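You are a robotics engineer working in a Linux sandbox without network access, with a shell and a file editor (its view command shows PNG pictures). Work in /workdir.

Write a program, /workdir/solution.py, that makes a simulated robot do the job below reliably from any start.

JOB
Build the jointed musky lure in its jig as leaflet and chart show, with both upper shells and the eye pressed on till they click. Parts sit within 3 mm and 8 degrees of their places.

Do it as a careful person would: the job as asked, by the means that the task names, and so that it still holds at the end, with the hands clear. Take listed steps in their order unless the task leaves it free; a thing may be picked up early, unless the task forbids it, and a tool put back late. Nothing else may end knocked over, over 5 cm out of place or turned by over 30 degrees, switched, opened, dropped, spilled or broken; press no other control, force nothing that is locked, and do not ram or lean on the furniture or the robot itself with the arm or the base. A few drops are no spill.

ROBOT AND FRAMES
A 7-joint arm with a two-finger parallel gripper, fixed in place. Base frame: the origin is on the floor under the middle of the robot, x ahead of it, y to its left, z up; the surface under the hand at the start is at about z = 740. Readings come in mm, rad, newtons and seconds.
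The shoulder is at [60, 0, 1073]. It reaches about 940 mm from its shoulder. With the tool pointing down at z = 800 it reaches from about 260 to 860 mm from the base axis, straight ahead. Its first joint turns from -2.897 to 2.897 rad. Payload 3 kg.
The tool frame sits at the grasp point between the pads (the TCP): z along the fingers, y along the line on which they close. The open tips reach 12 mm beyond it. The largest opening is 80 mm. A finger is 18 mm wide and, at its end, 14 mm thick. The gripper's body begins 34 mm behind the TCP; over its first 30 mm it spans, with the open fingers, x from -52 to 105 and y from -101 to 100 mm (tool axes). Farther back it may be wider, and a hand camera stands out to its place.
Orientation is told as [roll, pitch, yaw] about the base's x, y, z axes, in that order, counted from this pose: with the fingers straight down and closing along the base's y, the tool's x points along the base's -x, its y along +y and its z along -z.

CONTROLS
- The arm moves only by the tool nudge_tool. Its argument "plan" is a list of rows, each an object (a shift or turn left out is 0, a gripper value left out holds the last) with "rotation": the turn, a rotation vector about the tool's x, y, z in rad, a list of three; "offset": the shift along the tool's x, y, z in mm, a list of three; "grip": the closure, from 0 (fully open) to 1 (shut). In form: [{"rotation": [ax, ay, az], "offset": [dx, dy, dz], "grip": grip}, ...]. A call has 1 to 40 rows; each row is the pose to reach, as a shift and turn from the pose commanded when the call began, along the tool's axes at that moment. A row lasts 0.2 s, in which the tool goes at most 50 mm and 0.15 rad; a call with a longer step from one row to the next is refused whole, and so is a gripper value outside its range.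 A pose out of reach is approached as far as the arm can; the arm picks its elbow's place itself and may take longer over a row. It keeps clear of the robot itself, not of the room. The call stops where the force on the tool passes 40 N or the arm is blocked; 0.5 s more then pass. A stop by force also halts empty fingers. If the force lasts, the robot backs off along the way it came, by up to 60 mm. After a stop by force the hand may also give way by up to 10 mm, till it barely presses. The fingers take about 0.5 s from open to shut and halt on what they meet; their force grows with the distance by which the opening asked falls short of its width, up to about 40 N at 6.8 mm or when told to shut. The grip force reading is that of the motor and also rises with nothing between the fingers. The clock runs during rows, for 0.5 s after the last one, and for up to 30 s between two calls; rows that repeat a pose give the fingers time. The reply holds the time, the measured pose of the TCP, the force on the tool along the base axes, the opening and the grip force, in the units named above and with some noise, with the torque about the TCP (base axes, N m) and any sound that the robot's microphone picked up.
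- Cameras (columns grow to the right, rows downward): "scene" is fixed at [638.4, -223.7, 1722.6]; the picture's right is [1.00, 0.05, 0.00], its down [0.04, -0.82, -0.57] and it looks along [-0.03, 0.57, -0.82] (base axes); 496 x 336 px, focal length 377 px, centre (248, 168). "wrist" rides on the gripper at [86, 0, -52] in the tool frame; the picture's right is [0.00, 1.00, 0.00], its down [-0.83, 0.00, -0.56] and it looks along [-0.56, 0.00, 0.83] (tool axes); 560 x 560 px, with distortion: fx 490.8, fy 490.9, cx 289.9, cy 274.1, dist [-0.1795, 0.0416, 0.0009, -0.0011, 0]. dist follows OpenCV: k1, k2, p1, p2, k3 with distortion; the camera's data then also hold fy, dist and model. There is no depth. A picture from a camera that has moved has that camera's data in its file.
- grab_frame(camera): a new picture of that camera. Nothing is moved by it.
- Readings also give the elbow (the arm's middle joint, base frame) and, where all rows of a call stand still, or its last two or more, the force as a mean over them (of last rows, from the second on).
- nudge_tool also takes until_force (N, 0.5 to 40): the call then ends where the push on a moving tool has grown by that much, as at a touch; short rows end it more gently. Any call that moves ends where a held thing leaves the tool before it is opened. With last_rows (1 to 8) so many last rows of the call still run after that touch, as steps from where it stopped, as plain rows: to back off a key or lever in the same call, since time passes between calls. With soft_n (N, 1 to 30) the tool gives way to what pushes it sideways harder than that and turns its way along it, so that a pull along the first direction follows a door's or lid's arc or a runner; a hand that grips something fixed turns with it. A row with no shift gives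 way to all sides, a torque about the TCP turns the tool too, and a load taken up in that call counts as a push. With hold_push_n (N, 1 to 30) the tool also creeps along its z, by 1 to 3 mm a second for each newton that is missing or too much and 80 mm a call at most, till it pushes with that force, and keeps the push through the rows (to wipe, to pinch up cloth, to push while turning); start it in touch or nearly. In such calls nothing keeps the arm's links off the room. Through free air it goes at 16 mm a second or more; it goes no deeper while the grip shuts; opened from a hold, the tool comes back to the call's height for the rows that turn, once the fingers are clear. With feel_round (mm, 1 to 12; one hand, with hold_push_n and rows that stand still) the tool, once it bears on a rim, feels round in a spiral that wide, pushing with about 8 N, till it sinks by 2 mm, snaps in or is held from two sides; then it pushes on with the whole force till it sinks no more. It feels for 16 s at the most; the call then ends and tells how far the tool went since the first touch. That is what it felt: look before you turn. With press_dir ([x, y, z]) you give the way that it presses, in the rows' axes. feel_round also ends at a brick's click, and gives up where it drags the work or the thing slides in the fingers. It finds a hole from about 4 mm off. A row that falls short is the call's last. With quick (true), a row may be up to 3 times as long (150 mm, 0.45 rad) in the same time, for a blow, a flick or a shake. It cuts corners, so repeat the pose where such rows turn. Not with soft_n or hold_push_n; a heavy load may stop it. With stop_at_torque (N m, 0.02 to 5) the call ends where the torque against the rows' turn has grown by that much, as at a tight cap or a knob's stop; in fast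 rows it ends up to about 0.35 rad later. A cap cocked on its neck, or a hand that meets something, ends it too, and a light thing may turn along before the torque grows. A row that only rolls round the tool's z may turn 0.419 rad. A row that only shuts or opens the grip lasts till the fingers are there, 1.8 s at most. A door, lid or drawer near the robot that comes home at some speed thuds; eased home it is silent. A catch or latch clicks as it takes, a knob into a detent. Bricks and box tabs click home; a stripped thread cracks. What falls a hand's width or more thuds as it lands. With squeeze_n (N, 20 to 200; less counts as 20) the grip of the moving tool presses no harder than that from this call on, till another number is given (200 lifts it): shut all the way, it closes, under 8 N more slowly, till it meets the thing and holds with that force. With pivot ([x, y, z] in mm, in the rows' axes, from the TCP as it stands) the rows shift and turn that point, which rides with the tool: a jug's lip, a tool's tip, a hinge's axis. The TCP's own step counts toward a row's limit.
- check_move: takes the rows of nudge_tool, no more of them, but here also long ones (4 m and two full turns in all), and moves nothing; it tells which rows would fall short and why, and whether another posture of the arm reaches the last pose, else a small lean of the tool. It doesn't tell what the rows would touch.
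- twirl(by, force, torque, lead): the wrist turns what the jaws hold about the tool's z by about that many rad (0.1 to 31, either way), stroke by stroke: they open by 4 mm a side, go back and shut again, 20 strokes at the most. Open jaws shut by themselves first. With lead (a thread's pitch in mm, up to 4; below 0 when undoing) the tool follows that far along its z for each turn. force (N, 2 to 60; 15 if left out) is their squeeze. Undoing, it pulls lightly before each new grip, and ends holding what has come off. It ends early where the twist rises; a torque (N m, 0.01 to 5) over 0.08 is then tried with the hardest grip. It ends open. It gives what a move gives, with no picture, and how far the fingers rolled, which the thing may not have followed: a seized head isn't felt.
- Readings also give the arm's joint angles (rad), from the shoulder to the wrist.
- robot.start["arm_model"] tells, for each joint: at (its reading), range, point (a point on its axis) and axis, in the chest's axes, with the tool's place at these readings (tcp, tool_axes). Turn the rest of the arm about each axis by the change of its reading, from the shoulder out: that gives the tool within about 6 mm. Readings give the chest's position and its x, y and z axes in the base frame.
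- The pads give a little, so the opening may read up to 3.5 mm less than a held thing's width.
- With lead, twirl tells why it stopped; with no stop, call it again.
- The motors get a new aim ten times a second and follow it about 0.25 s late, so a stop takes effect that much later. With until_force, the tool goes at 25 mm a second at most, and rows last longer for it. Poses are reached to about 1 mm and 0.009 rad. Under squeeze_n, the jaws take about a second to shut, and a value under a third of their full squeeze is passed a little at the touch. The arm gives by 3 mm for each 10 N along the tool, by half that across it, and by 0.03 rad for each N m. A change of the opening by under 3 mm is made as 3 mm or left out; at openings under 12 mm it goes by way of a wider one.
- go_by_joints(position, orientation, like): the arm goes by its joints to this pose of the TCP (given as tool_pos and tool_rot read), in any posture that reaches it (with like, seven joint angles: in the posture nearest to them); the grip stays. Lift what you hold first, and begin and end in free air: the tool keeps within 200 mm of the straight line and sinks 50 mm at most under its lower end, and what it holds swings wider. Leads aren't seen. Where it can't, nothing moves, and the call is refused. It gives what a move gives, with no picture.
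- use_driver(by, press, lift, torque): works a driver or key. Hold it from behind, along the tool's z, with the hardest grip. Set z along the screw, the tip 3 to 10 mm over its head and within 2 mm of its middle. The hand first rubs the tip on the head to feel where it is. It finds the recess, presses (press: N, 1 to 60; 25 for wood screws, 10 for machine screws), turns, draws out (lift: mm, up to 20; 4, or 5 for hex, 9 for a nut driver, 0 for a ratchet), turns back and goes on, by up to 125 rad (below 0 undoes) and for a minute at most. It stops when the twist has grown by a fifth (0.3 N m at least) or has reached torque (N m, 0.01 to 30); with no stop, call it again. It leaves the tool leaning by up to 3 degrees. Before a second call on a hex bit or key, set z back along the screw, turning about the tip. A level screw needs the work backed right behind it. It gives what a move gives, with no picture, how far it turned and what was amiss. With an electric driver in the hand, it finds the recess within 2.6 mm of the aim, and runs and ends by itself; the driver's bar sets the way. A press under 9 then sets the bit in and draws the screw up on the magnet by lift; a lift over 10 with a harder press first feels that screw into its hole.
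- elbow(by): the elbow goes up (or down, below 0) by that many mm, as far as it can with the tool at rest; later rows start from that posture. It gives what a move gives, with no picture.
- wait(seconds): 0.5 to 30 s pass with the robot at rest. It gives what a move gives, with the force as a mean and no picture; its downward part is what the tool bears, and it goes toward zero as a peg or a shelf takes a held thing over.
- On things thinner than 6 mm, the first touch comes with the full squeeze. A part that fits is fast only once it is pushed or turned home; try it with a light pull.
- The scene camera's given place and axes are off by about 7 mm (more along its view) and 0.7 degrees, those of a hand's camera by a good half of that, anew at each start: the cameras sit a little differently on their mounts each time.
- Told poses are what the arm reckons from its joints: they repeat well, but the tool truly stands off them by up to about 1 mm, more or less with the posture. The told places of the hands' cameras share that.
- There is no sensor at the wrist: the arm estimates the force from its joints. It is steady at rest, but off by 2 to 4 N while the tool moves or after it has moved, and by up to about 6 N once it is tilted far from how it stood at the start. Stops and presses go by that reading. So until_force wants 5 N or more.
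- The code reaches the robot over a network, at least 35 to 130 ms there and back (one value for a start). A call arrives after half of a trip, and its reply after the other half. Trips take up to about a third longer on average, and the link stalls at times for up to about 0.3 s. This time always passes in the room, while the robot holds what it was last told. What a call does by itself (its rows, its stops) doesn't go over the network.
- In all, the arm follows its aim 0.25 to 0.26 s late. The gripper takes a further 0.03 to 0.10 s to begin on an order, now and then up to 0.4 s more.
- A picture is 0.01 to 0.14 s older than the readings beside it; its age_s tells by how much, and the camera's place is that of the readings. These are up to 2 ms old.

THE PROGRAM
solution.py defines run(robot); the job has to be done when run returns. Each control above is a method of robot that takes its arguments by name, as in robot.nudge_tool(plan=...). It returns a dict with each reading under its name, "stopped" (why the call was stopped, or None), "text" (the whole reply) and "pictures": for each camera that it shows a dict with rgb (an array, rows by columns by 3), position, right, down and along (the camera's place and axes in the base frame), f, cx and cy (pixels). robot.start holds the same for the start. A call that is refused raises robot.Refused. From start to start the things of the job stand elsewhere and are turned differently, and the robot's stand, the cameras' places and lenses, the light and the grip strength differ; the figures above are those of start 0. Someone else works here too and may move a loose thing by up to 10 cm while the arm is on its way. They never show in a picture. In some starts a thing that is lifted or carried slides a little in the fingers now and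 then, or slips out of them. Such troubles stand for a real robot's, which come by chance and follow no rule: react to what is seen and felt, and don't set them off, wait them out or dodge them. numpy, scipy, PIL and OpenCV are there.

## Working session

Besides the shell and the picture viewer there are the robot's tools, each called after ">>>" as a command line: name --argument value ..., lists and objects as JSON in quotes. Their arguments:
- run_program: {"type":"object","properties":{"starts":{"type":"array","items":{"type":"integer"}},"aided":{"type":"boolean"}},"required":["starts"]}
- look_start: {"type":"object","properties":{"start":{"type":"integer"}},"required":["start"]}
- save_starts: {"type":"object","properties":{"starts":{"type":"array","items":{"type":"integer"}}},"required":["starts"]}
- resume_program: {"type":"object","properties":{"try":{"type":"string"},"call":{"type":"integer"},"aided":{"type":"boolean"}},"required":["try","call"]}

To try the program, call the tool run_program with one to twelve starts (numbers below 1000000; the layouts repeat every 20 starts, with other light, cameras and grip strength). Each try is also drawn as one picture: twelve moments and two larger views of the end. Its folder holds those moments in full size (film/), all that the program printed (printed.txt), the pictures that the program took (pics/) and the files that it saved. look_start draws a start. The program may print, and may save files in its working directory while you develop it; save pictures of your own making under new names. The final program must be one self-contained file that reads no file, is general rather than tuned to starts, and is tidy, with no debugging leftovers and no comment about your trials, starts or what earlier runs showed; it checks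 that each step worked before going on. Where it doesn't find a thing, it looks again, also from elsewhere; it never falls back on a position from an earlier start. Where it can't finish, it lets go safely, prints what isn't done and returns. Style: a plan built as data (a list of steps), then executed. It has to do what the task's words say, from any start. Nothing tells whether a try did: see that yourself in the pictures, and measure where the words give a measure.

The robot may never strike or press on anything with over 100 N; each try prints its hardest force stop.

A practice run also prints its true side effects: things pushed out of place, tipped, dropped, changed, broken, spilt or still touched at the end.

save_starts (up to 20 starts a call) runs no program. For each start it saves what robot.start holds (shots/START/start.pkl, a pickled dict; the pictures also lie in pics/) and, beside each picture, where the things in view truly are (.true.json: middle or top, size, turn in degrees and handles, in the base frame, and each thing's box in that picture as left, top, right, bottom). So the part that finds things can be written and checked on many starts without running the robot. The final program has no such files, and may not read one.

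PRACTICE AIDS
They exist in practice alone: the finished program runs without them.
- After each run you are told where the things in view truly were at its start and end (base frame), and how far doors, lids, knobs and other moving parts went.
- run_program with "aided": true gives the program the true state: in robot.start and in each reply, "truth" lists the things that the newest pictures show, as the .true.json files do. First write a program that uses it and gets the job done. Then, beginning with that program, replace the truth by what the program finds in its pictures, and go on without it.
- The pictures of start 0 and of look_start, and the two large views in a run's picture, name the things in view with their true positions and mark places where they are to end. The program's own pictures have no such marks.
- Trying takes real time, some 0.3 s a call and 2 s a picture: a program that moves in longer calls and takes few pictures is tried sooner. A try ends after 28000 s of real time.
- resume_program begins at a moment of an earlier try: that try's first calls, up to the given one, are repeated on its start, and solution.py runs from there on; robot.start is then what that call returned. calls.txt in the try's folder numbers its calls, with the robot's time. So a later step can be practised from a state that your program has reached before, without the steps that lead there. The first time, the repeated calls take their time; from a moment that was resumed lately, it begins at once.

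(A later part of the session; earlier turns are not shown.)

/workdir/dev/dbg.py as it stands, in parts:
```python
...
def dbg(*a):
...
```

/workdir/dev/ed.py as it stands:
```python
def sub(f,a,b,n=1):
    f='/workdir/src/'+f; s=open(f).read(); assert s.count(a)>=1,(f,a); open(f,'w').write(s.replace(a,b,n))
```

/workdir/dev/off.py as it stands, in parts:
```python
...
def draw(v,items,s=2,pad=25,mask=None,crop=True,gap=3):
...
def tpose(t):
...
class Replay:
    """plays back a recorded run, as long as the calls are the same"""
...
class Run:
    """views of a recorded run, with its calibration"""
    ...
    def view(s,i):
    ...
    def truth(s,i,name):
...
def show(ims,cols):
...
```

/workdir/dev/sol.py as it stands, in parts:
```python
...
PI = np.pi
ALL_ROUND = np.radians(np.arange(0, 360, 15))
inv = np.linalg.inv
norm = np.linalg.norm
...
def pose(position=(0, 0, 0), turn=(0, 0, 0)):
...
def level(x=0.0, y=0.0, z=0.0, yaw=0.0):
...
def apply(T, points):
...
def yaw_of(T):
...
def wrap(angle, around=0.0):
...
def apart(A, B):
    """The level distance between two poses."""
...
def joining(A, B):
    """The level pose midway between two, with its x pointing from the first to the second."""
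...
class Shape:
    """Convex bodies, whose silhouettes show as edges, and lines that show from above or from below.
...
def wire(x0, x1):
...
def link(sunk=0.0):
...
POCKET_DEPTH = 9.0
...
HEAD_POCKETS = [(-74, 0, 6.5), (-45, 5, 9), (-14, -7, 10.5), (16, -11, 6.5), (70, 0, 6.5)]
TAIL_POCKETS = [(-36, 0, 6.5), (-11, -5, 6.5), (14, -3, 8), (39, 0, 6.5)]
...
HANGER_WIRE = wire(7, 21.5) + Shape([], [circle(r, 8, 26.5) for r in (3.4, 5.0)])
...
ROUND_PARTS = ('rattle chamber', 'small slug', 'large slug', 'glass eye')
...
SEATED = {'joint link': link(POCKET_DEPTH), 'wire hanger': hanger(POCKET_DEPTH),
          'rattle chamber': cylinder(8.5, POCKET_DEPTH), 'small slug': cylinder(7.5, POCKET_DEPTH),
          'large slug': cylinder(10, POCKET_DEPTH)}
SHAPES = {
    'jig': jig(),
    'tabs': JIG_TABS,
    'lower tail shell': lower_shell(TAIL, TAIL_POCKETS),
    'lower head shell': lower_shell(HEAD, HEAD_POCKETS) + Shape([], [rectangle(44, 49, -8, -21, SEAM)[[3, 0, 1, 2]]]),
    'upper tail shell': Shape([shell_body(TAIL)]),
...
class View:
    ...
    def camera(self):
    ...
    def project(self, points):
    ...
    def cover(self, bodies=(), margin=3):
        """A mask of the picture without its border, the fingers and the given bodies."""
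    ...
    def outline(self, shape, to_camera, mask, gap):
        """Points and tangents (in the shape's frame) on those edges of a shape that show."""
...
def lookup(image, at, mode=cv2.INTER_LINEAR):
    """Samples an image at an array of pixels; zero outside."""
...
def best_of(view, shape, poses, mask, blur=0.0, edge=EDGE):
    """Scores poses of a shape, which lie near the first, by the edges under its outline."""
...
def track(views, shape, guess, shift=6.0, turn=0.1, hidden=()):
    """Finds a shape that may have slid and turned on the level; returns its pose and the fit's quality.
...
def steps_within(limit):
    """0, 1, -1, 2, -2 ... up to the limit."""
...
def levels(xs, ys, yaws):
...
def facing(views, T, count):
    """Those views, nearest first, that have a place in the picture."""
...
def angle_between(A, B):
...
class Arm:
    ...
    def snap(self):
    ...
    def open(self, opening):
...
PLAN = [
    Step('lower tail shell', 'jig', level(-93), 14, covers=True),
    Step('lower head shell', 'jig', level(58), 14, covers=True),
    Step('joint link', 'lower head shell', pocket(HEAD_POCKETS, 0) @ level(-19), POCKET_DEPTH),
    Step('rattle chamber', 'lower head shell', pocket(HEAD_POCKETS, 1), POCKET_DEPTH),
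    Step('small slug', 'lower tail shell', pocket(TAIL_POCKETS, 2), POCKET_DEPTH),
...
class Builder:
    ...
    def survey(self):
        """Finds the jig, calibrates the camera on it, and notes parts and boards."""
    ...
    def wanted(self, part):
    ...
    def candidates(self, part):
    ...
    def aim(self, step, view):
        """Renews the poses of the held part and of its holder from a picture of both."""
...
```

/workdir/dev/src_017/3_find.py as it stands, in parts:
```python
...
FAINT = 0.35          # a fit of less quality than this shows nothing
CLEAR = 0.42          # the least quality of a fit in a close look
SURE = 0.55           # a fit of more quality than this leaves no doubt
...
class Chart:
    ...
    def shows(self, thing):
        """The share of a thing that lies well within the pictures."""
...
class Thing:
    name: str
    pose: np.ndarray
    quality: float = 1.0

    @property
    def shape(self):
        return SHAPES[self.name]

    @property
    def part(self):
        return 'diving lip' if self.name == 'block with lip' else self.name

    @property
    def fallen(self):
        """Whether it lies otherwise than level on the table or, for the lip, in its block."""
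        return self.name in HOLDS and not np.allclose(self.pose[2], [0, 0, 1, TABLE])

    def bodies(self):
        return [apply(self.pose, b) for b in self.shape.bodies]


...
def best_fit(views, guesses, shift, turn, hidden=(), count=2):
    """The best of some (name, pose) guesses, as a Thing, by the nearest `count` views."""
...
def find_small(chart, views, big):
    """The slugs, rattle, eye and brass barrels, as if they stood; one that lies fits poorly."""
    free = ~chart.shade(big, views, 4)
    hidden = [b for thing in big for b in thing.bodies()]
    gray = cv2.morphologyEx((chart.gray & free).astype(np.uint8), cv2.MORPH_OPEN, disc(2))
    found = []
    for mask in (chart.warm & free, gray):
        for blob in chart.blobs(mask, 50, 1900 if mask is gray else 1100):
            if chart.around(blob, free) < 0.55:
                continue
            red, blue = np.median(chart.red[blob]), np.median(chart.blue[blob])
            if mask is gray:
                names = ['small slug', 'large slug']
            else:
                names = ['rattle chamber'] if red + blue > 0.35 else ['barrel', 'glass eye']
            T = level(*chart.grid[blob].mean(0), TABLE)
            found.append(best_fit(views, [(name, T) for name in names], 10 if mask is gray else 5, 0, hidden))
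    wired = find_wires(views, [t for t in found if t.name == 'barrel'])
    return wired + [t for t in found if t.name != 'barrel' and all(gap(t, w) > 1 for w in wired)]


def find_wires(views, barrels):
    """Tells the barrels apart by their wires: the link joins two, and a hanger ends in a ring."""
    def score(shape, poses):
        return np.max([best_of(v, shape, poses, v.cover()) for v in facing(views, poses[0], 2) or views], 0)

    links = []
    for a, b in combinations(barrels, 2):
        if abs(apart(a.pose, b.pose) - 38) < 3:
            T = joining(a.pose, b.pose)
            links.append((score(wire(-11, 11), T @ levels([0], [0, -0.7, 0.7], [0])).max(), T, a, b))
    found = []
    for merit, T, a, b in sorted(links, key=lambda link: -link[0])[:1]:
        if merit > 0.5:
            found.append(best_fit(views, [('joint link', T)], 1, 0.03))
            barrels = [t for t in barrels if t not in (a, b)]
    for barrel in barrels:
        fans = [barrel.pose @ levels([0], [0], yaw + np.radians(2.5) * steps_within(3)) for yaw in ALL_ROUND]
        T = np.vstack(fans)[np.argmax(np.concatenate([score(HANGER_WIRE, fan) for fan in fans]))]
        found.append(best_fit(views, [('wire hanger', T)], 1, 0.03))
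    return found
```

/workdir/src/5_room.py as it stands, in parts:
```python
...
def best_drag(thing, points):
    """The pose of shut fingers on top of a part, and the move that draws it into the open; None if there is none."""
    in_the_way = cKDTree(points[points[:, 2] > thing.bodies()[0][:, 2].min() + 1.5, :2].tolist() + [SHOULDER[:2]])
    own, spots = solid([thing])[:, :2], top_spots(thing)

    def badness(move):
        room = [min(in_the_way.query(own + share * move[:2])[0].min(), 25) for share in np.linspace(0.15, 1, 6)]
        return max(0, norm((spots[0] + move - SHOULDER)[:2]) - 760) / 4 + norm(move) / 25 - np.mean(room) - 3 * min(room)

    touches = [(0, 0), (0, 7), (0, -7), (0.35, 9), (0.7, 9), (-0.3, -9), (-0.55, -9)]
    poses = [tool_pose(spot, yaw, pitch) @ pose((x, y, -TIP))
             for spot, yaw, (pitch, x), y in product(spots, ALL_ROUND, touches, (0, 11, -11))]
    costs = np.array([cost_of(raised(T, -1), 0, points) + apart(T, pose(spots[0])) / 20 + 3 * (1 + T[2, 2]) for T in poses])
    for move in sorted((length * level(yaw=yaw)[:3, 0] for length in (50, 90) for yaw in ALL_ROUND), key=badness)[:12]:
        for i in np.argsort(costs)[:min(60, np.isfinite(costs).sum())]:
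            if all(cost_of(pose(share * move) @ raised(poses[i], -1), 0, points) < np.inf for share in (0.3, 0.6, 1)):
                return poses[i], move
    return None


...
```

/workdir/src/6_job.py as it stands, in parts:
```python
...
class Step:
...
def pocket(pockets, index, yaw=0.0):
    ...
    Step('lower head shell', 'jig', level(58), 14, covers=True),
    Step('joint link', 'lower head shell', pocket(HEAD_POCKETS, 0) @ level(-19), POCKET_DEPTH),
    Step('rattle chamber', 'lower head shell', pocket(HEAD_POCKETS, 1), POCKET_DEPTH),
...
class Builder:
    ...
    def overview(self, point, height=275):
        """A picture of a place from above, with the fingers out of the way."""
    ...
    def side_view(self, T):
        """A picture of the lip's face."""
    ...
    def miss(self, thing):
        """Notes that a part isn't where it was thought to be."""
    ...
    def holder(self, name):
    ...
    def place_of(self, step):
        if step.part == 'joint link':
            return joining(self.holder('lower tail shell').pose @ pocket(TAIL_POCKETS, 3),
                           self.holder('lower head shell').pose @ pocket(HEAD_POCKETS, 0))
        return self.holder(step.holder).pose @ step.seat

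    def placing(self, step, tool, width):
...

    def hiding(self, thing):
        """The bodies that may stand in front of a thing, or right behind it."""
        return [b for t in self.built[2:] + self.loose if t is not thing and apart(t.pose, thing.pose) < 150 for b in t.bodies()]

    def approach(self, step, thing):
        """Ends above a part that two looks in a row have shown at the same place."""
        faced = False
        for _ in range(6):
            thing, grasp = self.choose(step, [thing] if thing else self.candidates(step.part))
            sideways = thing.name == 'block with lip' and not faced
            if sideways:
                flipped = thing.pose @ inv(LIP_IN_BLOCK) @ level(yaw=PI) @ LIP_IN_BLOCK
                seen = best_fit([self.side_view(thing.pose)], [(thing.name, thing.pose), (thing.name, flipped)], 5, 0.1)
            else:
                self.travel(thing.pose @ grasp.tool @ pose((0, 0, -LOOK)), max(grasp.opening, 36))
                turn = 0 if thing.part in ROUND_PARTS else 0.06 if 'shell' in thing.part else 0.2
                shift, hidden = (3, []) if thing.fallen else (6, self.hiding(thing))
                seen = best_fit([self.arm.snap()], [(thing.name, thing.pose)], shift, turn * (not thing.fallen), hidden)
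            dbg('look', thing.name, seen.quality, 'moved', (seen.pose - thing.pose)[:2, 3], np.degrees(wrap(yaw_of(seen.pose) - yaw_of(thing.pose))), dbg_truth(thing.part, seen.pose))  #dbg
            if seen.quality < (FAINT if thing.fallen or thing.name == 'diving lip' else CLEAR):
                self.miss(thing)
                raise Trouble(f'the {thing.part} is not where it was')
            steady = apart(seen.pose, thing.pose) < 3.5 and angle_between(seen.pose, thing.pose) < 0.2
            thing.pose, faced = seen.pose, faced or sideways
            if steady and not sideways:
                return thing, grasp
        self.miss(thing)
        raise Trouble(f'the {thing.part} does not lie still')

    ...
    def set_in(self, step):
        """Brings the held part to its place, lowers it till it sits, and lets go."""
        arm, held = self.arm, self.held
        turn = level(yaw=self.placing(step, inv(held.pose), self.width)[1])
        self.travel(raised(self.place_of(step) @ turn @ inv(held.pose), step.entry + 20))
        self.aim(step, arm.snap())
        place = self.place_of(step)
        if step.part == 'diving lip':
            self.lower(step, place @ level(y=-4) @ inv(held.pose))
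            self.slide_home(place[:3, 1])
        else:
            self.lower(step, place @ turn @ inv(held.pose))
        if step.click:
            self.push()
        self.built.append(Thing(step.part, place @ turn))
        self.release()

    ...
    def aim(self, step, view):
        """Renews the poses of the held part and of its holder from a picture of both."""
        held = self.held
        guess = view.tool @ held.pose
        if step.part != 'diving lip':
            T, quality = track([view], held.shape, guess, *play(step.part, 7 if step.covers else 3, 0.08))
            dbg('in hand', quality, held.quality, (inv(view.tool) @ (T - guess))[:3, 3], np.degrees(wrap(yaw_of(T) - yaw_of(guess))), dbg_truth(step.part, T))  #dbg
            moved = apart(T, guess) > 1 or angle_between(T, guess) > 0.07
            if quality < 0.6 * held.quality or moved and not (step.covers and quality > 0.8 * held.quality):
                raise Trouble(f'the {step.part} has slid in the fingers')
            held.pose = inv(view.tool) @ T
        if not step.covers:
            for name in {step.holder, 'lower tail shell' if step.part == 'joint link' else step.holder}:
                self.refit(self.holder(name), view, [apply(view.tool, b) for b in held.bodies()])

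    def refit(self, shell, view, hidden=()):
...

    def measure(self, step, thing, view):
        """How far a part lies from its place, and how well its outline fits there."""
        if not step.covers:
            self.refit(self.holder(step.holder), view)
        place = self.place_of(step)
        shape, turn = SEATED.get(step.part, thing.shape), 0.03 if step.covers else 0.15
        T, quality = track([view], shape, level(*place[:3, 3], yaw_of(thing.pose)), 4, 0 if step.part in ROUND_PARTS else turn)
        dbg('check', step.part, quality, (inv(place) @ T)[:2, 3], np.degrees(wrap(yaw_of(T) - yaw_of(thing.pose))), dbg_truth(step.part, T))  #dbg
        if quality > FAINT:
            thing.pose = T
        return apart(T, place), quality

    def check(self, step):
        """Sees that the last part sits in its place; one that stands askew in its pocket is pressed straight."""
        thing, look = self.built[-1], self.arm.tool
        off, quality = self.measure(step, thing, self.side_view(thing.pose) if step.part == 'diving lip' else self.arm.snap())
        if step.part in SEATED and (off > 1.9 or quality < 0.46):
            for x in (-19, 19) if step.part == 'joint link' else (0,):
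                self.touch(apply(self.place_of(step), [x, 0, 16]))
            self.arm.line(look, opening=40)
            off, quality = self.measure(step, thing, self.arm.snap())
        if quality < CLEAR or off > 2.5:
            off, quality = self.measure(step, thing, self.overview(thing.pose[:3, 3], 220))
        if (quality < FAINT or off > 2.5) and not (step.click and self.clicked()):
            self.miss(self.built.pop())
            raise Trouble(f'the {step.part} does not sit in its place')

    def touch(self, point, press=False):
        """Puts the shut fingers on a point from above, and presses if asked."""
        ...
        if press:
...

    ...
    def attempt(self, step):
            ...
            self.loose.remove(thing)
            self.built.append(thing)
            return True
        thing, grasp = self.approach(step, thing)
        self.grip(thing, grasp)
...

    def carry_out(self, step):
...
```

View /workdir/runs/019_start31/film.png

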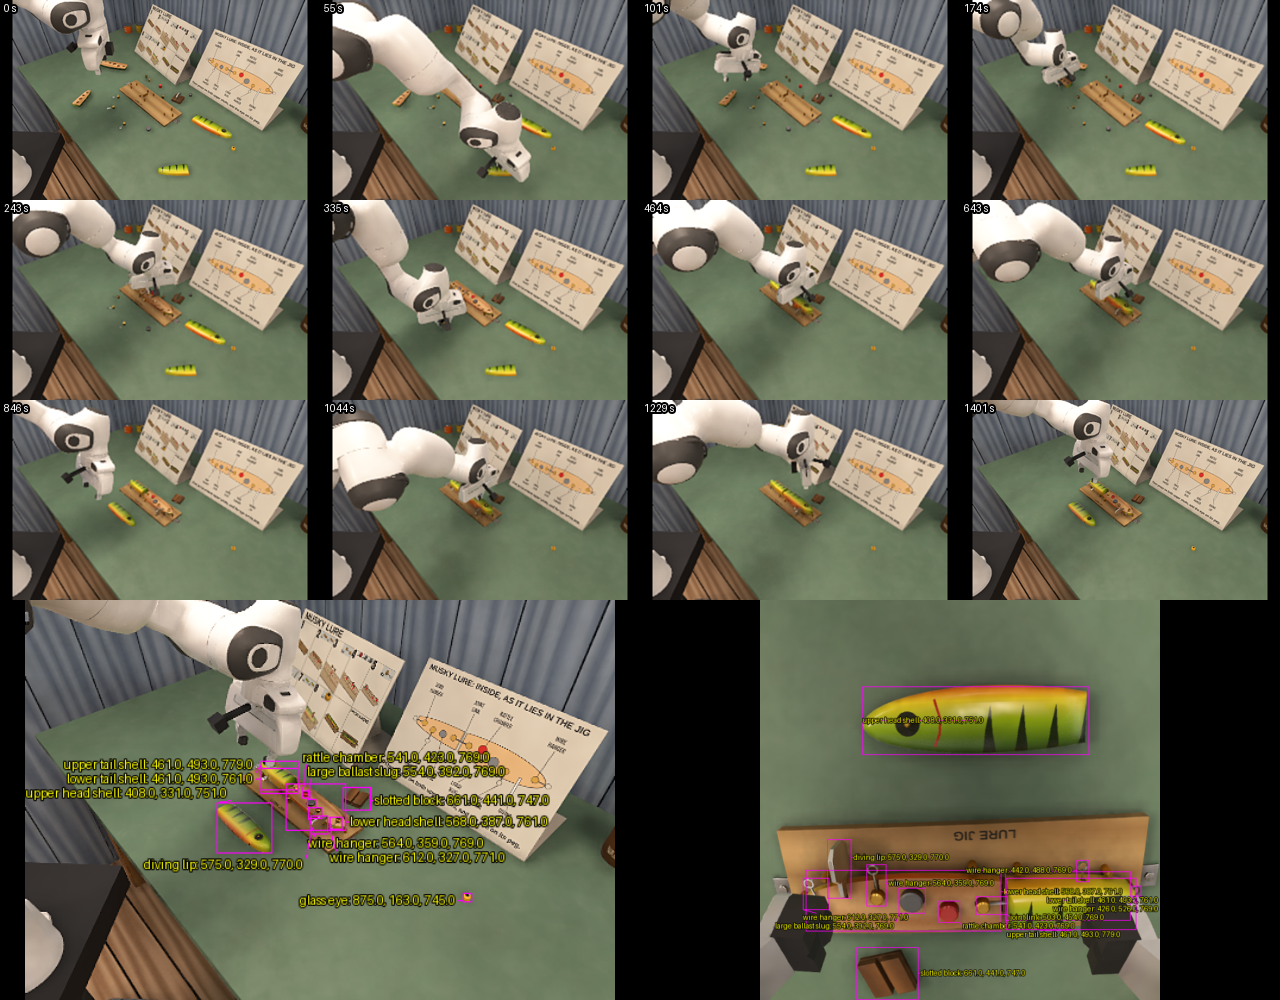

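```bash
cd /workdir/dev; cat > t50.py <<'E'
from off import *
r=Run('019_start31')
Tt=min(r.truth(211,'wire hanger'),key=lambda T:norm(T[:2,3]-[586,451]))
ims=[]
views=[(i,r.view(i)) for i in range(1,23) if r.rec[i][0]=='grab_frame']
for v in facing([v for _,v in views],Tt,3)+[r.view(i) for i in (211,213,217,225)]:
    T=Tt if len(ims)<6 else min(r.truth(225,'wire hanger'),key=lambda T:norm(T[:2,3]-[612,327]))
    px=v.project(apply(T,[[0,0,8]]))[0].astype(int); h=int(45*490/norm(v.camera[:3,3]-T[:3,3]))
    im=np.clip(v.image*1.3,0,255).astype(np.uint8)[max(0,px[1]-h):px[1]+h,max(0,px[0]-h):px[0]+h][::-1,::-1]
    ims.append(cv2.resize(im,(330,330),interpolation=cv2.INTER_CUBIC))
    fans=[level(*T[:3,3],yaw_of(T))@levels([0],[0],yaw+np.radians(2.5)*steps_within(3)) for yaw in ALL_ROUND]
    print(np.array([best_of(v,HANGER_WIRE,f,v.cover()).max() for f in fans]))
show(ims,4)
E
python3 t50.py; grep stock ../runs/019_start31/log.txt | head -2 | cut -c1-900
```

```text
[0.97 0.53 0.16 0.09 0.18 0.28 0.34 0.24 0.13 0.09 0.11 0.13 0.32 0.34 0.28 0.11 0.08 0.06 0.08 0.08 0.07 0.08 0.12 0.3 ]
[0.81 0.59 0.2  0.16 0.27 0.3  0.32 0.16 0.13 0.11 0.08 0.12 0.22 0.32 0.27 0.11 0.1  0.07 0.05 0.05 0.07 0.09 0.12 0.25]
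[0.82 0.58 0.23 0.18 0.24 0.29 0.34 0.17 0.13 0.08 0.11 0.13 0.23 0.31 0.29 0.14 0.1  0.11 0.14 0.11 0.08 0.09 0.13 0.34]
[0.92 0.45 0.16 0.14 0.22 0.24 0.27 0.21 0.22 0.12 0.13 0.22 0.21 0.25 0.2  0.09 0.07 0.12 0.13 0.1  0.08 0.08 0.11 0.35]
[0.96 0.51 0.15 0.14 0.22 0.29 0.3  0.26 0.18 0.19 0.21 0.18 0.23 0.27 0.19 0.12 0.08 0.12 0.13 0.12 0.1  0.08 0.11 0.38]
[0.   0.13 0.13 0.13 0.26 0.33 0.29 0.27 0.24 0.23 0.23 0.15 0.25 0.32 0.33 0.29 0.14 0.   0.   0.   0.13 0.11 0.21 0.  ]
[0.8  0.32 0.13 0.11 0.29 0.44 0.54 0.37 0.22 0.13 0.21 0.43 0.43 0.44 0.26 0.22 0.09 0.09 0.17 0.31 0.28 0.24 0.37 0.76]
[22 36s] stock [('lower head shell', array([282., 711.]), 0.89), ('lower tail shell', array([198., 425.]), 0.79), ('upper tail shell', array([637.,  59.]), 0.79), ('upper head shell', array([805., 271.]), 0.71), ('block with lip', array([662., 445.]), 0.71), ('joint link', array([500., 598.]), 0.75), ('wire hanger', array([424., 271.]), 0.6), ('wire hanger', array([358., 369.]), 0.61), ('wire hanger', array([367., 442.]), 0.66), ('wire hanger', array([586., 451.]), 0.52), ('glass eye', array([874., 164.]), 0.93), ('rattle chamber', array([570., 534.]), 0.85), ('large slug', array([532., 248.]), 0.71), ('small slug', array([723., 472.]), 0.79), ('small slug', array([  82., 1048.]), 0.31)]
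[29 59s] stock [('upper tail shell', array([663.,  59.]), 0.86)]
```

View /workdir/dev/a.png

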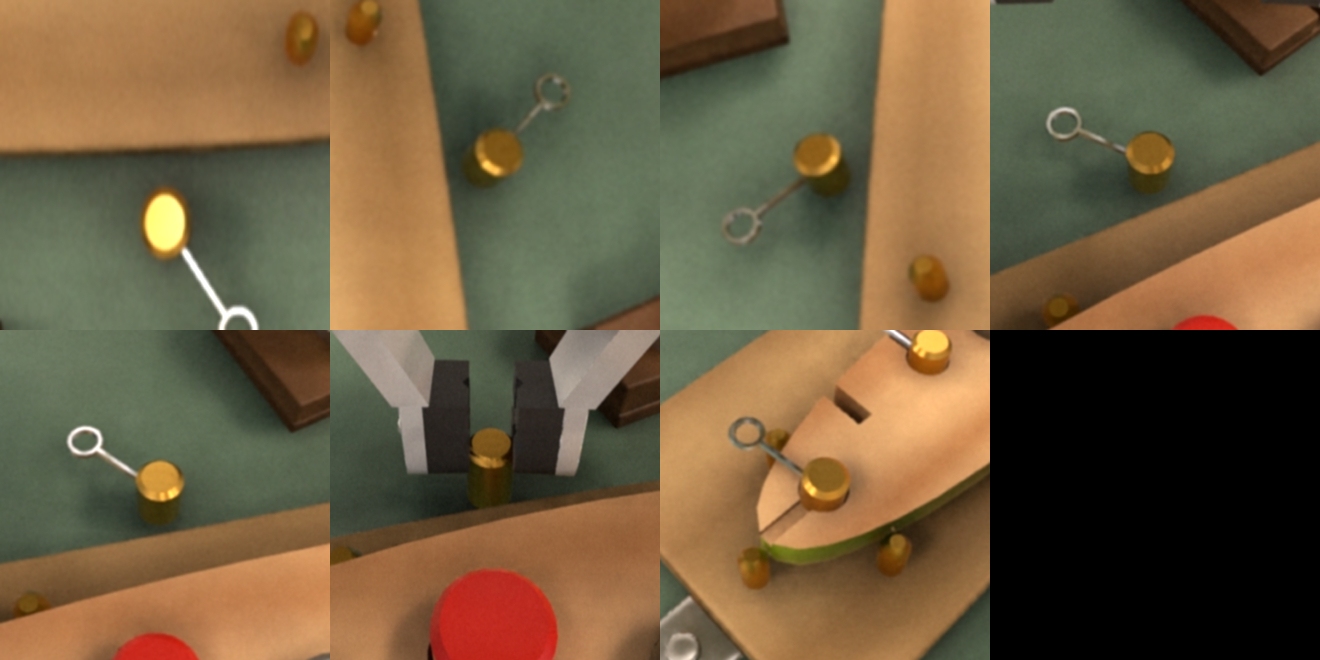

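```bash
cd /workdir/dev; grep stock ../runs/019_start31/log.txt | grep -o "^\[[0-9]* \|'wire hanger', array(\[58[^)]*), [0-9.]*" | tr '\n' ' '; echo; cat > t51.py <<'E'
from off import *
import re
RING=Shape([],HANGER_WIRE.lines[2:])
A=[];B=[]
for d in sorted(glob.glob('/workdir/runs/01[3-9]_start*')):
    if not os.path.exists(d+'/log.txt'): continue
    txt=open(d+'/log.txt').read()
    ev=re.findall(r'\[(\d+) \d+s\] (look|check) wire hanger ([\d.]+).*true \[ *([-\d.]+) +([-\d.]+) *\].*tilt (\d+)',txt)
    if not ev: continue
    try: r=Run(d.split('/')[-1])
    except Exception as e: print(d,'skip'); continue
    for i,kind,q,dx,dy,tilt in ev:
        i=int(i)
        if int(tilt)>3 or np.hypot(float(dx),float(dy))>4 or r.rec[i][0]!='grab_frame': continue
        v=r.view(i); aim=apply(v.tool,[0,0,55]); T=min(r.truth(i,'wire hanger'),key=lambda T:norm(T[:3,3]-aim))
        if norm(T[:2,3]-aim[:2])>25: continue
        T,qq=track([v],SHAPES['wire hanger'] if kind=='look' else SEATED['wire hanger'],T,3,0.1)
        m=v.cover(); n=len(v.outline(HANGER_WIRE,inv(v.camera)@T,m,4)[0])/len(v.outline(HANGER_WIRE,inv(v.camera)@T,m*0+1,4)[0])
        row=[float(q),n]
        for sh in (HANGER_WIRE,RING):
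            s=np.array([best_of(v,sh,T@levels([0],[0],yaw+np.radians(2.5)*steps_within(3)),m).max() for yaw in ALL_ROUND])
            row+=[s[0],s[2:-1].max()]
        (A if kind=='look' else B).append(row)
        if row[2]<0.7 or row[4]<0.65: print(d[-11:],i,kind,np.array(row))
for X in (A,B):
    X=np.array(X); print(len(X)); print(np.percentile(X,[0,5,50,95,100],axis=0))
E
time python3 t51.py
```

```text
[22  'wire hanger', array([586., 451.]), 0.52 [29  [44  [59  [312  [332  [388  [408  [462  [482  [535  [555  [609  [627  [681  [701  [756  
013_start10 122 look [0.65 1.   0.72 0.09 0.61 0.1 ]
013_start12 119 look [0.66 1.   0.7  0.08 0.64 0.08]
013_start12 133 look [0.67 1.   0.66 0.06 0.54 0.08]
013_start12 147 look [0.64 1.   0.73 0.08 0.64 0.09]
013_start13 168 look [0.61 1.   0.63 0.2  0.57 0.21]
013_start13 182 look [0.63 1.   0.74 0.16 0.65 0.16]
013_start13 196 look [0.64 1.   0.63 0.12 0.55 0.14]
/013_start3 156 look [0.6  1.   0.73 0.08 0.62 0.07]
/013_start3 170 look [0.59 1.   0.7  0.07 0.61 0.07]
/013_start3 184 look [0.56 1.   0.69 0.06 0.62 0.07]
/013_start3 198 look [0.69 1.   0.71 0.06 0.61 0.08]
/013_start5 136 look [0.68 1.   0.73 0.15 0.64 0.12]
/013_start5 150 look [0.66 1.   0.68 0.1  0.59 0.1 ]
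/013_start7 122 look [0.48 1.   0.7  0.09 0.59 0.09]
/013_start7 137 look [0.66 1.   0.72 0.14 0.63 0.12]
/013_start7 162 look [0.58 1.   0.64 0.11 0.54 0.12]
/015_start1 268 look [0.65 1.   0.69 0.15 0.64 0.13]
/015_start7 118 look [0.69 1.   0.7  0.11 0.59 0.11]
/015_start8 130 look [0.62 1.   0.66 0.13 0.59 0.12]
/016_start1 291 look [0.54 1.   0.71 0.13 0.64 0.13]
/016_start1 352 look [0.6  1.   0.72 0.14 0.64 0.15]
/016_start2 260 look [0.62 1.   0.65 0.13 0.55 0.14]
/016_start2 274 look [0.45 1.   0.71 0.19 0.63 0.18]
/016_start2 471 look [0.61 1.   0.73 0.13 0.62 0.13]
/016_start2 485 look [0.65 1.   0.7  0.24 0.64 0.27]
/016_start5 319 look [0.62 1.   0.65 0.12 0.58 0.1 ]
/016_start5 339 look [0.6  1.   0.72 0.09 0.62 0.09]
017_start14 162 look [0.59 1.   0.73 0.1  0.63 0.11]
/017_start6 133 look [0.69 1.   0.72 0.15 0.62 0.16]
/017_start6 200 look [0.61 1.   0.7  0.22 0.61 0.21]
018_start22 135 look [0.59 1.   0.66 0.16 0.57 0.17]
018_start22 177 look [0.65 1.   0.63 0.16 0.57 0.16]
018_start26 133 look [0.63 1.   0.67 0.12 0.6  0.13]
018_start26 173 look [0.61 1.   0.68 0.18 0.6  0.16]
018_start36 172 look [0.6  1.   0.65 0.09 0.54 0.08]
019_start31 169 look [0.66 1.   0.71 0.13 0.62 0.14]
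019_start31 183 look [0.63 1.   0.69 0.17 0.62 0.19]
019_start38 190 look [0.66 1.   0.57 0.08 0.52 0.08]
019_start38 205 look [0.7  1.   0.69 0.07 0.57 0.08]
019_start38 244 look [0.63 1.   0.69 0.09 0.62 0.08]
019_start39 186 look [0.63 1.   0.73 0.12 0.63 0.1 ]
115
[[0.42 1.   0.57 0.06 0.52 0.07]
 [0.54 1.   0.65 0.08 0.56 0.08]
 [0.65 1.   0.76 0.14 0.67 0.14]
 [0.73 1.   0.92 0.25 0.92 0.27]
 [0.83 1.   0.97 0.46 0.97 0.44]]
90
[[0.49 1.   0.76 0.28 0.69 0.38]
 [0.55 1.   0.79 0.32 0.74 0.41]
 [0.64 1.   0.84 0.44 0.81 0.55]
 [0.72 1.   0.96 0.52 0.96 0.63]
 [0.79 1.   0.99 0.53 0.99 0.65]]
real	0m18.396s
user	0m17.698s
sys	0m0.245s
```

```bash
cd /workdir/dev; cat > t52.py <<'E'
from off import *
import sol
orig=sol.find_wires; keep=[]
def fw(views,barrels): keep.append((views,barrels)); return orig(views,barrels)
sol.find_wires=fw
b=Builder(Replay('/workdir/runs/019_start31')); b.survey()
views,barrels=keep[0]; t=min(barrels,key=lambda t:norm(t.pose[:2,3]-[586,451])); print(t.pose[:2,3],t.quality)
ims=[]
for v in facing(views,t.pose,3):
    fans=[t.pose@levels([0],[0],yaw+np.radians(2.5)*steps_within(3)) for yaw in ALL_ROUND]
    print(np.array([best_of(v,HANGER_WIRE,f,v.cover()).max() for f in fans]))
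    print([len(v.outline(HANGER_WIRE,inv(v.camera)@f[0],v.cover(),4)[0]) for f in fans])
    ims.append(draw(v,[(t.shape,t.pose)],3,50))
show(ims,3)
E
python3 t52.py
```

```text
[585.86 451.46] 0.7887261190455221
[0.21 0.19 0.15 0.13 0.35 0.75 0.74 0.41 0.18 0.33 0.66 0.64 0.54 0.3  0.18 0.15 0.17 0.3  0.55 0.71 0.71 0.34 0.14 0.2 ]
[16, 14, 14, 14, 14, 15, 16, 16, 17, 17, 17, 17, 17, 18, 16, 16, 16, 17, 17, 17, 17, 17, 16, 16]
[0.28 0.19 0.12 0.15 0.36 0.73 0.73 0.41 0.13 0.36 0.77 0.74 0.59 0.24 0.19 0.18 0.21 0.27 0.46 0.64 0.63 0.32 0.21 0.27]
[18, 15, 15, 15, 15, 17, 17, 18, 20, 20, 18, 18, 18, 16, 16, 16, 18, 18, 18, 20, 20, 20, 18, 18]
[0.15 0.2  0.17 0.17 0.26 0.73 0.72 0.34 0.13 0.38 0.69 0.69 0.46 0.27 0.19 0.17 0.16 0.27 0.45 0.7  0.76 0.38 0.12 0.12]
[17, 17, 15, 15, 15, 18, 18, 18, 20, 20, 20, 20, 18, 18, 18, 16, 16, 18, 18, 18, 20, 20, 20, 17]
```

View /workdir/dev/a.png

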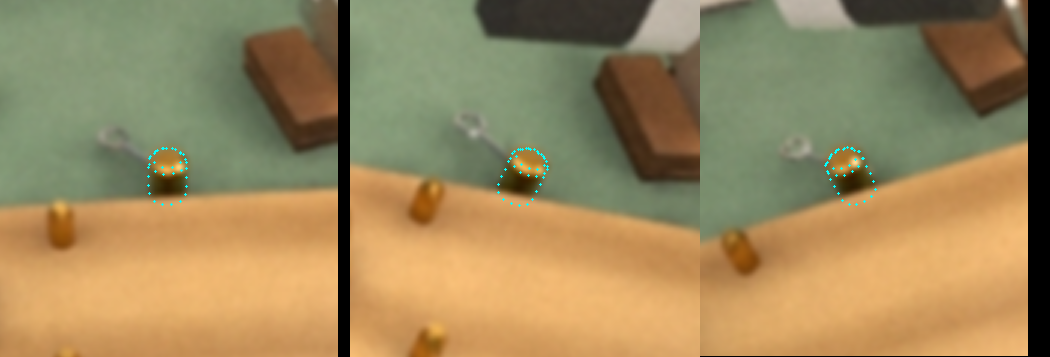

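```bash
cd /workdir/dev; python3 - <<'E'
from ed import sub
s=open('/workdir/src/3_find.py').read()
a=s.index("def find_wires")
s=s[:a]+'''def find_wires(views, barrels, hidden):
    """Tells the barrels apart by their wires: the link joins two, and a hanger ends in a ring."""
    links, found = [], []
    for a, b in combinations(barrels, 2):
        if abs(apart(a.pose, b.pose) - 38) < 3:
            T = joining(a.pose, b.pose)
            merits = [best_of(v, wire(-11, 11), T @ levels([0], [0, -0.7, 0.7], [0]), v.cover()) for v in facing(views, T, 2) or views]
            links.append((np.max(merits), T, a, b))
    for merit, T, a, b in sorted(links, key=lambda link: -link[0])[:1]:
        if merit > 0.5:
            found.append(best_fit(views, [('joint link', T)], 1, 0.03))
            barrels = [t for t in barrels if t not in (a, b)]
    for barrel in barrels:
        T, _ = wire_direction(facing(views, barrel.pose, 2) or views, barrel.pose, hidden)
        found.append(best_fit(views, [('wire hanger', T)], 1, 0.03))
    return found


def wire_direction(views, barrel, hidden=()):
    """The pose of the hanger whose barrel stands so, and how well its wire shows."""
    fans = [barrel @ levels([0], [0], yaw + np.radians(2.5) * steps_within(3)) for yaw in ALL_ROUND]
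    points, scores = np.vstack(HANGER_WIRE.lines), []
    for view in views:
        mask = view.cover(hidden)
        shown = [lookup(mask, view.project(apply(fan[0], points)), cv2.INTER_NEAREST).mean() for fan in fans]
        scores.append(np.concatenate([best_of(view, HANGER_WIRE, fan, mask) * share ** 0.5 for fan, share in zip(fans, shown)]))
    scores = np.max(scores, 0)
    return np.vstack(fans)[scores.argmax()], scores.max()
'''
s=s.replace("find_wires(views, [t for t in found if t.name == 'barrel'])","find_wires(views, [t for t in found if t.name == 'barrel'], hidden)")
open('/workdir/src/3_find.py','w').write(s)
E
cat > t53.py <<'E'
# survey regression against the truth
from off import *
for d in sorted(sum((glob.glob('/workdir/runs/'+a+'*') for a in sys.argv[1:]),[])):
    try:
        R=Replay(d); b=Builder(R); b.survey()
    except Exception as e: print(d[-12:],'skip',repr(e)[:40]); continue
    truth={}
    for n,k,L in R.rec[:R.i+1]:
        for t in L.get('truth') or []: truth[(t['name'],round(t['centre'][0]/12),round(t['centre'][1]/12))]=tpose(t)
    out=[]
    for part in dict.fromkeys(s.part for s in PLAN):
        c=b.candidates(part)
        if len(c)<b.wanted(part): out.append(f'MISSING {part}')
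        for t in c:
            Ts=[T for n,T in truth.values() if n==part]
            if not Ts: continue
            T=min(Ts,key=lambda T:apart(T,t.pose)); dy=wrap(yaw_of(T)-yaw_of(t.pose))
            dy=0 if part in ROUND_PARTS else wrap(2*dy)/2 if part=='joint link' else dy
            if apart(T,t.pose)>4 or abs(dy)>0.15: out.append(f'{part} off {apart(T,t.pose):.1f} {np.degrees(dy):.0f} q {t.quality:.2f}')
    print(d[-12:],R.i,'minq',min(t.quality for p in PLAN for t in b.candidates(p.part)).__round__(2),out)
E
(python3 t53.py 013 015 016 > /tmp/a1.txt &  python3 t53.py 012 017 018 019 > /tmp/a2.txt; wait); cat /tmp/a1.txt /tmp/a2.txt
```

```text
/013_start10 22 minq 0.63 []
/013_start11 22 minq 0.6 []
/013_start12 22 minq 0.68 []
/013_start13 skip AssertionError((24, 'grab_frame', 'go_by
/013_start14 22 minq 0.6 []
s/013_start3 22 minq 0.6 []
s/013_start4 22 minq 0.64 []
s/013_start5 22 minq 0.68 []
s/013_start6 22 minq 0.68 []
s/013_start7 22 minq 0.7 []
s/013_start8 22 minq 0.63 []
s/013_start9 22 minq 0.6 []
s/015_start1 skip AssertionError((24, 'grab_frame', 'go_by
s/015_start4 22 minq 0.68 []
s/015_start7 22 minq 0.7 []
s/015_start8 22 minq 0.64 []
s/016_start0 22 minq 0.55 []
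s/016_start1 34 minq 0.67 []
s/016_start2 22 minq 0.64 []
s/016_start5 22 minq 0.66 []
s/012_start0 22 minq 0.54 []
s/012_start1 skip AssertionError((24, 'grab_frame', 'go_by
/012_start16 22 minq 0.63 []
s/012_start2 22 minq 0.62 []
/017_start14 22 minq 0.58 []
/017_start15 22 minq 0.57 []
s/017_start6 22 minq 0.68 []
s/017_start9 22 minq 0.58 []
/018_start22 22 minq 0.6 []
/018_start26 22 minq 0.66 []
/018_start36 22 minq 0.66 []
/018_start37 22 minq 0.57 ['wire hanger off 0.8 10 q 0.77']
/019_start31 22 minq 0.6 []
/019_start38 22 minq 0.62 []
/019_start39 22 minq 0.63 []
/019_start57 22 minq 0.6 []
```

```bash
cd /workdir/dev; python3 - <<'E'
from ed import sub
sub('6_job.py','''                turn = 0 if thing.part in ROUND_PARTS else 0.06 if 'shell' in thing.part else 0.2
                shift, hidden = (3, []) if thing.fallen else (6, self.hiding(thing))
                seen = best_fit([self.arm.snap()], [(thing.name, thing.pose)], shift, turn * (not thing.fallen), hidden)
''','''                seen = self.close_look(thing)
''')
sub('6_job.py','''    def hiding(self, thing):
        """The bodies that may stand in front of a thing, or right behind it."""
        return [b for t in self.built[2:] + self.loose if t is not thing and apart(t.pose, thing.pose) < 150 for b in t.bodies()]
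''','''    def close_look(self, thing):
        """The thing as a new picture from the present pose shows it."""
        views = [self.arm.snap()]
        if thing.fallen:
            return best_fit(views, [(thing.name, thing.pose)], 3, 0)
        hidden = [b for t in self.built[2:] + self.loose if t is not thing and apart(t.pose, thing.pose) < 150 for b in t.bodies()]
        turn = 0 if thing.part in ROUND_PARTS else 0.06 if 'shell' in thing.part else 0.2
        seen = best_fit(views, [(thing.name, thing.pose)], 6, turn, hidden)
        if thing.name == 'wire hanger':
            T, plain = wire_direction(views, seen.pose)
            if plain > SURE and angle_between(T, seen.pose) > 0.1:
                seen = best_fit(views, [(thing.name, T)], 2, 0.05, hidden)
        return seen
''')
sub('6_job.py','''    Step('joint link', 'lower head shell', pocket(HEAD_POCKETS, 0) @ level(-19), POCKET_DEPTH),''','''    Step('joint link', 'lower tail shell', pocket(TAIL_POCKETS, 3), POCKET_DEPTH),''')
sub('6_job.py','''        if step.part == 'joint link':
            return joining(self.holder('lower tail shell').pose @ pocket(TAIL_POCKETS, 3),
                           self.holder('lower head shell').pose @ pocket(HEAD_POCKETS, 0))
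        return self.holder(step.holder).pose @ step.seat
''','''        place = self.holder(step.holder).pose @ step.seat
        if step.part == 'joint link':
            return joining(place, self.holder('lower head shell').pose @ pocket(HEAD_POCKETS, 0))
        return place
''')
sub('6_job.py','''            for name in {step.holder, 'lower tail shell' if step.part == 'joint link' else step.holder}:''','''            for name in [step.holder] + ['lower head shell'] * (step.part == 'joint link'):''')
sub('6_job.py','''    def measure(self, step, thing, view):
        """How far a part lies from its place, and how well its outline fits there."""
        if not step.covers:
            self.refit(self.holder(step.holder), view)
        place = self.place_of(step)
''','''    def measure(self, thing, view, refit=True):
        """How far a part that was set in lies from its place, and how well its outline fits there."""
        step = thing.step
        if refit and not step.covers:
            self.refit(self.holder(step.holder), view)
        place = self.place_of(step)
''')
sub('6_job.py','''        dbg('check', step.part''','''        if step.part == 'wire hanger':
            pointing, plain = wire_direction([view], T)
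            dbg('wire', plain, np.degrees(angle_between(pointing, place)))  #dbg
            quality *= plain > CLEAR and angle_between(pointing, place) < 0.2
        dbg('check', step.part''')
sub('6_job.py','''self.measure(step, thing, self.side_view''','''self.measure(thing, self.side_view''')
sub('6_job.py','''self.measure(step, thing, self.arm.snap())''','''self.measure(thing, self.arm.snap())''')
sub('6_job.py','''self.measure(step, thing, self.overview''','''self.measure(thing, self.overview''')
sub('6_job.py','''        self.built.append(Thing(step.part, place @ turn))''','''        self.built.append(Thing(step.part, place @ turn, step=step))''')
sub('6_job.py','''            self.built.append(thing)
            return True
''','''            self.built.append(replace(thing, step=step))
            return True
        if step.covers and step.click and not (thing and thing.fallen):
            thing = None
            self.review(step.holder)
''')
sub('6_job.py','''    def touch(self, point''','''    def review(self, shell):
        """Sees that all still sits in a lower shell before it is closed, and sets in anew what does not."""
        above = self.overview(self.holder(shell).pose[:3, 3], 220)
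        for thing in [t for t in self.built if t.step and t.step.holder == shell]:
            off, quality = self.measure(thing, self.side_view(thing.pose) if thing.name == 'diving lip' else above, refit=False)
            if quality < FAINT or off > 2.8:
                self.built.remove(thing)
                self.miss(thing)
                self.carry_out(thing.step)

    def touch(self, point''')
sub('3_find.py','''    quality: float = 1.0

''','''    quality: float = 1.0
    step: object = None   # the step by which it was set in

''')
E
cd ..; ./build.sh dev/dbg.py; python3 -c "import solution"; dev/tr.sh 019_start38 | grep -v ===; dev/tr.sh 019_start39 | grep -v ===;  dev/tr.sh 019_start31 0 200| grep -v ===
```

```text
[22 36s] drag upper tail shell (([739.78, 315.8 , 770.]), ([-12.94, 48.3 , 0.]))
[37 76s] inspect upper tail shell upper tail shell [733.13 330.54 740.] 0.88 4 -> (([733.56, 330.64, 740.]), 0.82, 0, False, '| true [0.6 -0.4] dz 0.0 dyaw -0 tilt 0')
[37 76s] drag lower tail shell (([309.69, 694.83, 770.]), ([50., 0., 0.]))
[52 111s] inspect lower tail shell lower tail shell [331.25 683.92 740.] 0.89 4 -> (([331.15, 683.73, 740.]), 0.81, 0, False, '| true [0.1 -1.3] dz 0.0 dyaw 0 tilt 0')
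[52 111s] drag upper head shell (([687.65, 214.42, 770.]), ([-48.3 , -12.94, 0.]))
[67 145s] inspect upper head shell upper head shell [664.55 199.85 740.] 0.79 4 -> (([664.98, 199.91, 740.]), 0.75, 0, False, '| true [-0. -1.1] dz 0.0 dyaw 0 tilt 0')
[75 157s] TROUBLE the part has slipped from the fingers
[86 178s] inspect lower tail shell lower tail shell [318.56 694.17 740.] 0.89 4 -> (([318.45, 694.31, 740.]), 0.8, 0, False, '| true [0.5 -0.7] dz 0.0 dyaw 0 tilt 0')
[135 255s] TROUBLE the rattle chamber is not in the fingers
[146 276s] inspect rattle chamber rattle chamber [660.87 559.35 740.] 0.86 4 -> (([661.23, 559.84, 740.]), 0.72, 0, False, '| true [0.2 -1.2] dz 0.0 dyaw 78 tilt 0')
[238 418s] set down 0.88 [181.57 709.66] [0. -25. 37.2] 756.96
[22 35s] drag upper tail shell (([773.81, 361.75, 772.12]), ([-0., -50., 0.]))
[37 76s] inspect upper tail shell upper tail shell [777.14 319.7 740.] 0.95 4 -> (([777.31, 319.74, 740.]), 0.82, 0, False, '| true [1.3 -0.3] dz 0.0 dyaw -0 tilt 0')
[37 76s] drag lower tail shell (([365.07, 722.23, 772.12]), ([-48.3 , -12.94, 0.]))
[52 110s] inspect lower tail shell lower tail shell [316.4 708.25 740.] 0.9 4 -> (([316.48, 708.43, 740.]), 0.81, 0, False, '| true [0.5 -0.6] dz 0.0 dyaw 0 tilt 0')
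[52 110s] drag upper head shell (([582.05, 170.61, 770.]), ([50., 0., 0.]))
[67 144s] inspect upper head shell upper head shell [623.47 173.64 740.] 0.89 4 -> (([623.22, 173.94, 740.]), 0.82, 0, False, '| true [0.2 -0.1] dz 0.0 dyaw 0 tilt 0')
[117 224s] inspect joint link joint link [380.79 425.24 740.] 0.71 4 -> (([380.46, 425.71, 740.]), 0.66, 0, False, '| true [0.5 -0.3] dz 0.0 dyaw -180 tilt 0')
[124 235s] set down 0.03 [321.87 402.27] [0. 0. 43.13] 754.26
[200 345s] TROUBLE the wire hanger is not where it was
[211 362s] inspect wire hanger wire hanger [450.98 576.96 740.] 0.67 4 -> (([451.31, 577.03, 740.]), 0.59, 0, False, '| true [0.4 -0.2] dz 0.0 dyaw -1 tilt 0')
[232 391s] set down 0.53 [91.47 719.31] [0. -15. 9.39] 755.53
[257 430s] set down 0.86 [186.82 708.74] [0. 25. 135.4] 756.67
[22 36s] drag upper tail shell (([637.54, 63.11, 770.]), ([50., 0., 0.]))
[37 73s] inspect upper tail shell upper tail shell [662.89 58.56 740.] 0.86 4 -> (([662.83, 58.6 , 740.]), 0.79, 0, False, '| true [-1.2 0.6] dz 0.0 dyaw 0 tilt 0')
[37 73s] drag lower tail shell (([192.25, 422.62, 770.]), ([50., 0., 0.]))
[52 105s] inspect lower tail shell lower tail shell [226.74 427.11 740.] 0.9 4 -> (([226.88, 426.98, 740.]), 0.82, 0, False, '| true [-1.1 1.] dz 0.0 dyaw 0 tilt 0')
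[52 105s] drag upper head shell (([796.81, 274.51, 772.12]), ([-35.36, -35.36, 0.]))
[67 141s] inspect upper head shell upper head shell [772.19 238.86 740.] 0.65 4 -> (([772.4 , 238.52, 740.]), 0.71, 0, False, '| true [-0.6 0.5] dz 0.0 dyaw 0 tilt 0')
[76 156s] TROUBLE the lower tail shell has slid in the fingers
[77 157s] set down 0.02 [260.53 565.5] [0. 0. 65.34] 756.13
```

```bash
cd /workdir/dev; python3 - <<'E'
from ed import sub
sub('5_room.py',''' / 20 + 3 * (1 + T[2, 2]) for T in poses])''',''' / 20 + 3 * abs(abs(T[2, 0]) - 0.35) for T in poses])''')
sub('5_room.py','''    """The pose of shut fingers on top of a part, and the move that draws it into the open; None if there is none."""
''','''    """The pose of shut fingers on top of a part, and the move that draws it into the open; None if there is none.

    The pads' edge takes a part along better than the flat fingertips do.
    """
''')
E
cat > exp7.py <<'E'


# ---- development only: puts the nose hanger in the wrong way once
_carry = Builder.carry_out
def _wrong_once(b, step):
    if step is PLAN[9] and not getattr(b, 'wronged', False):
        b.wronged = True; b.check = lambda step: None
        _carry(b, replace(step, seat=step.seat @ level(yaw=-PI / 2)))
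        del b.check; b.built[-1].step = step; b.built[-1].pose = b.place_of(step); dbg('INJECTED wrong hanger')
    else: _carry(b, step)
Builder.carry_out = _wrong_once
E
sed -i 's/^SLIP = .*/SLIP = 0.22/' exp4.py; cd ..; ./build.sh dev/dbg.py dev/exp4.py dev/exp7.py; python3 -c "import solution"
```

```text
(no output)
```

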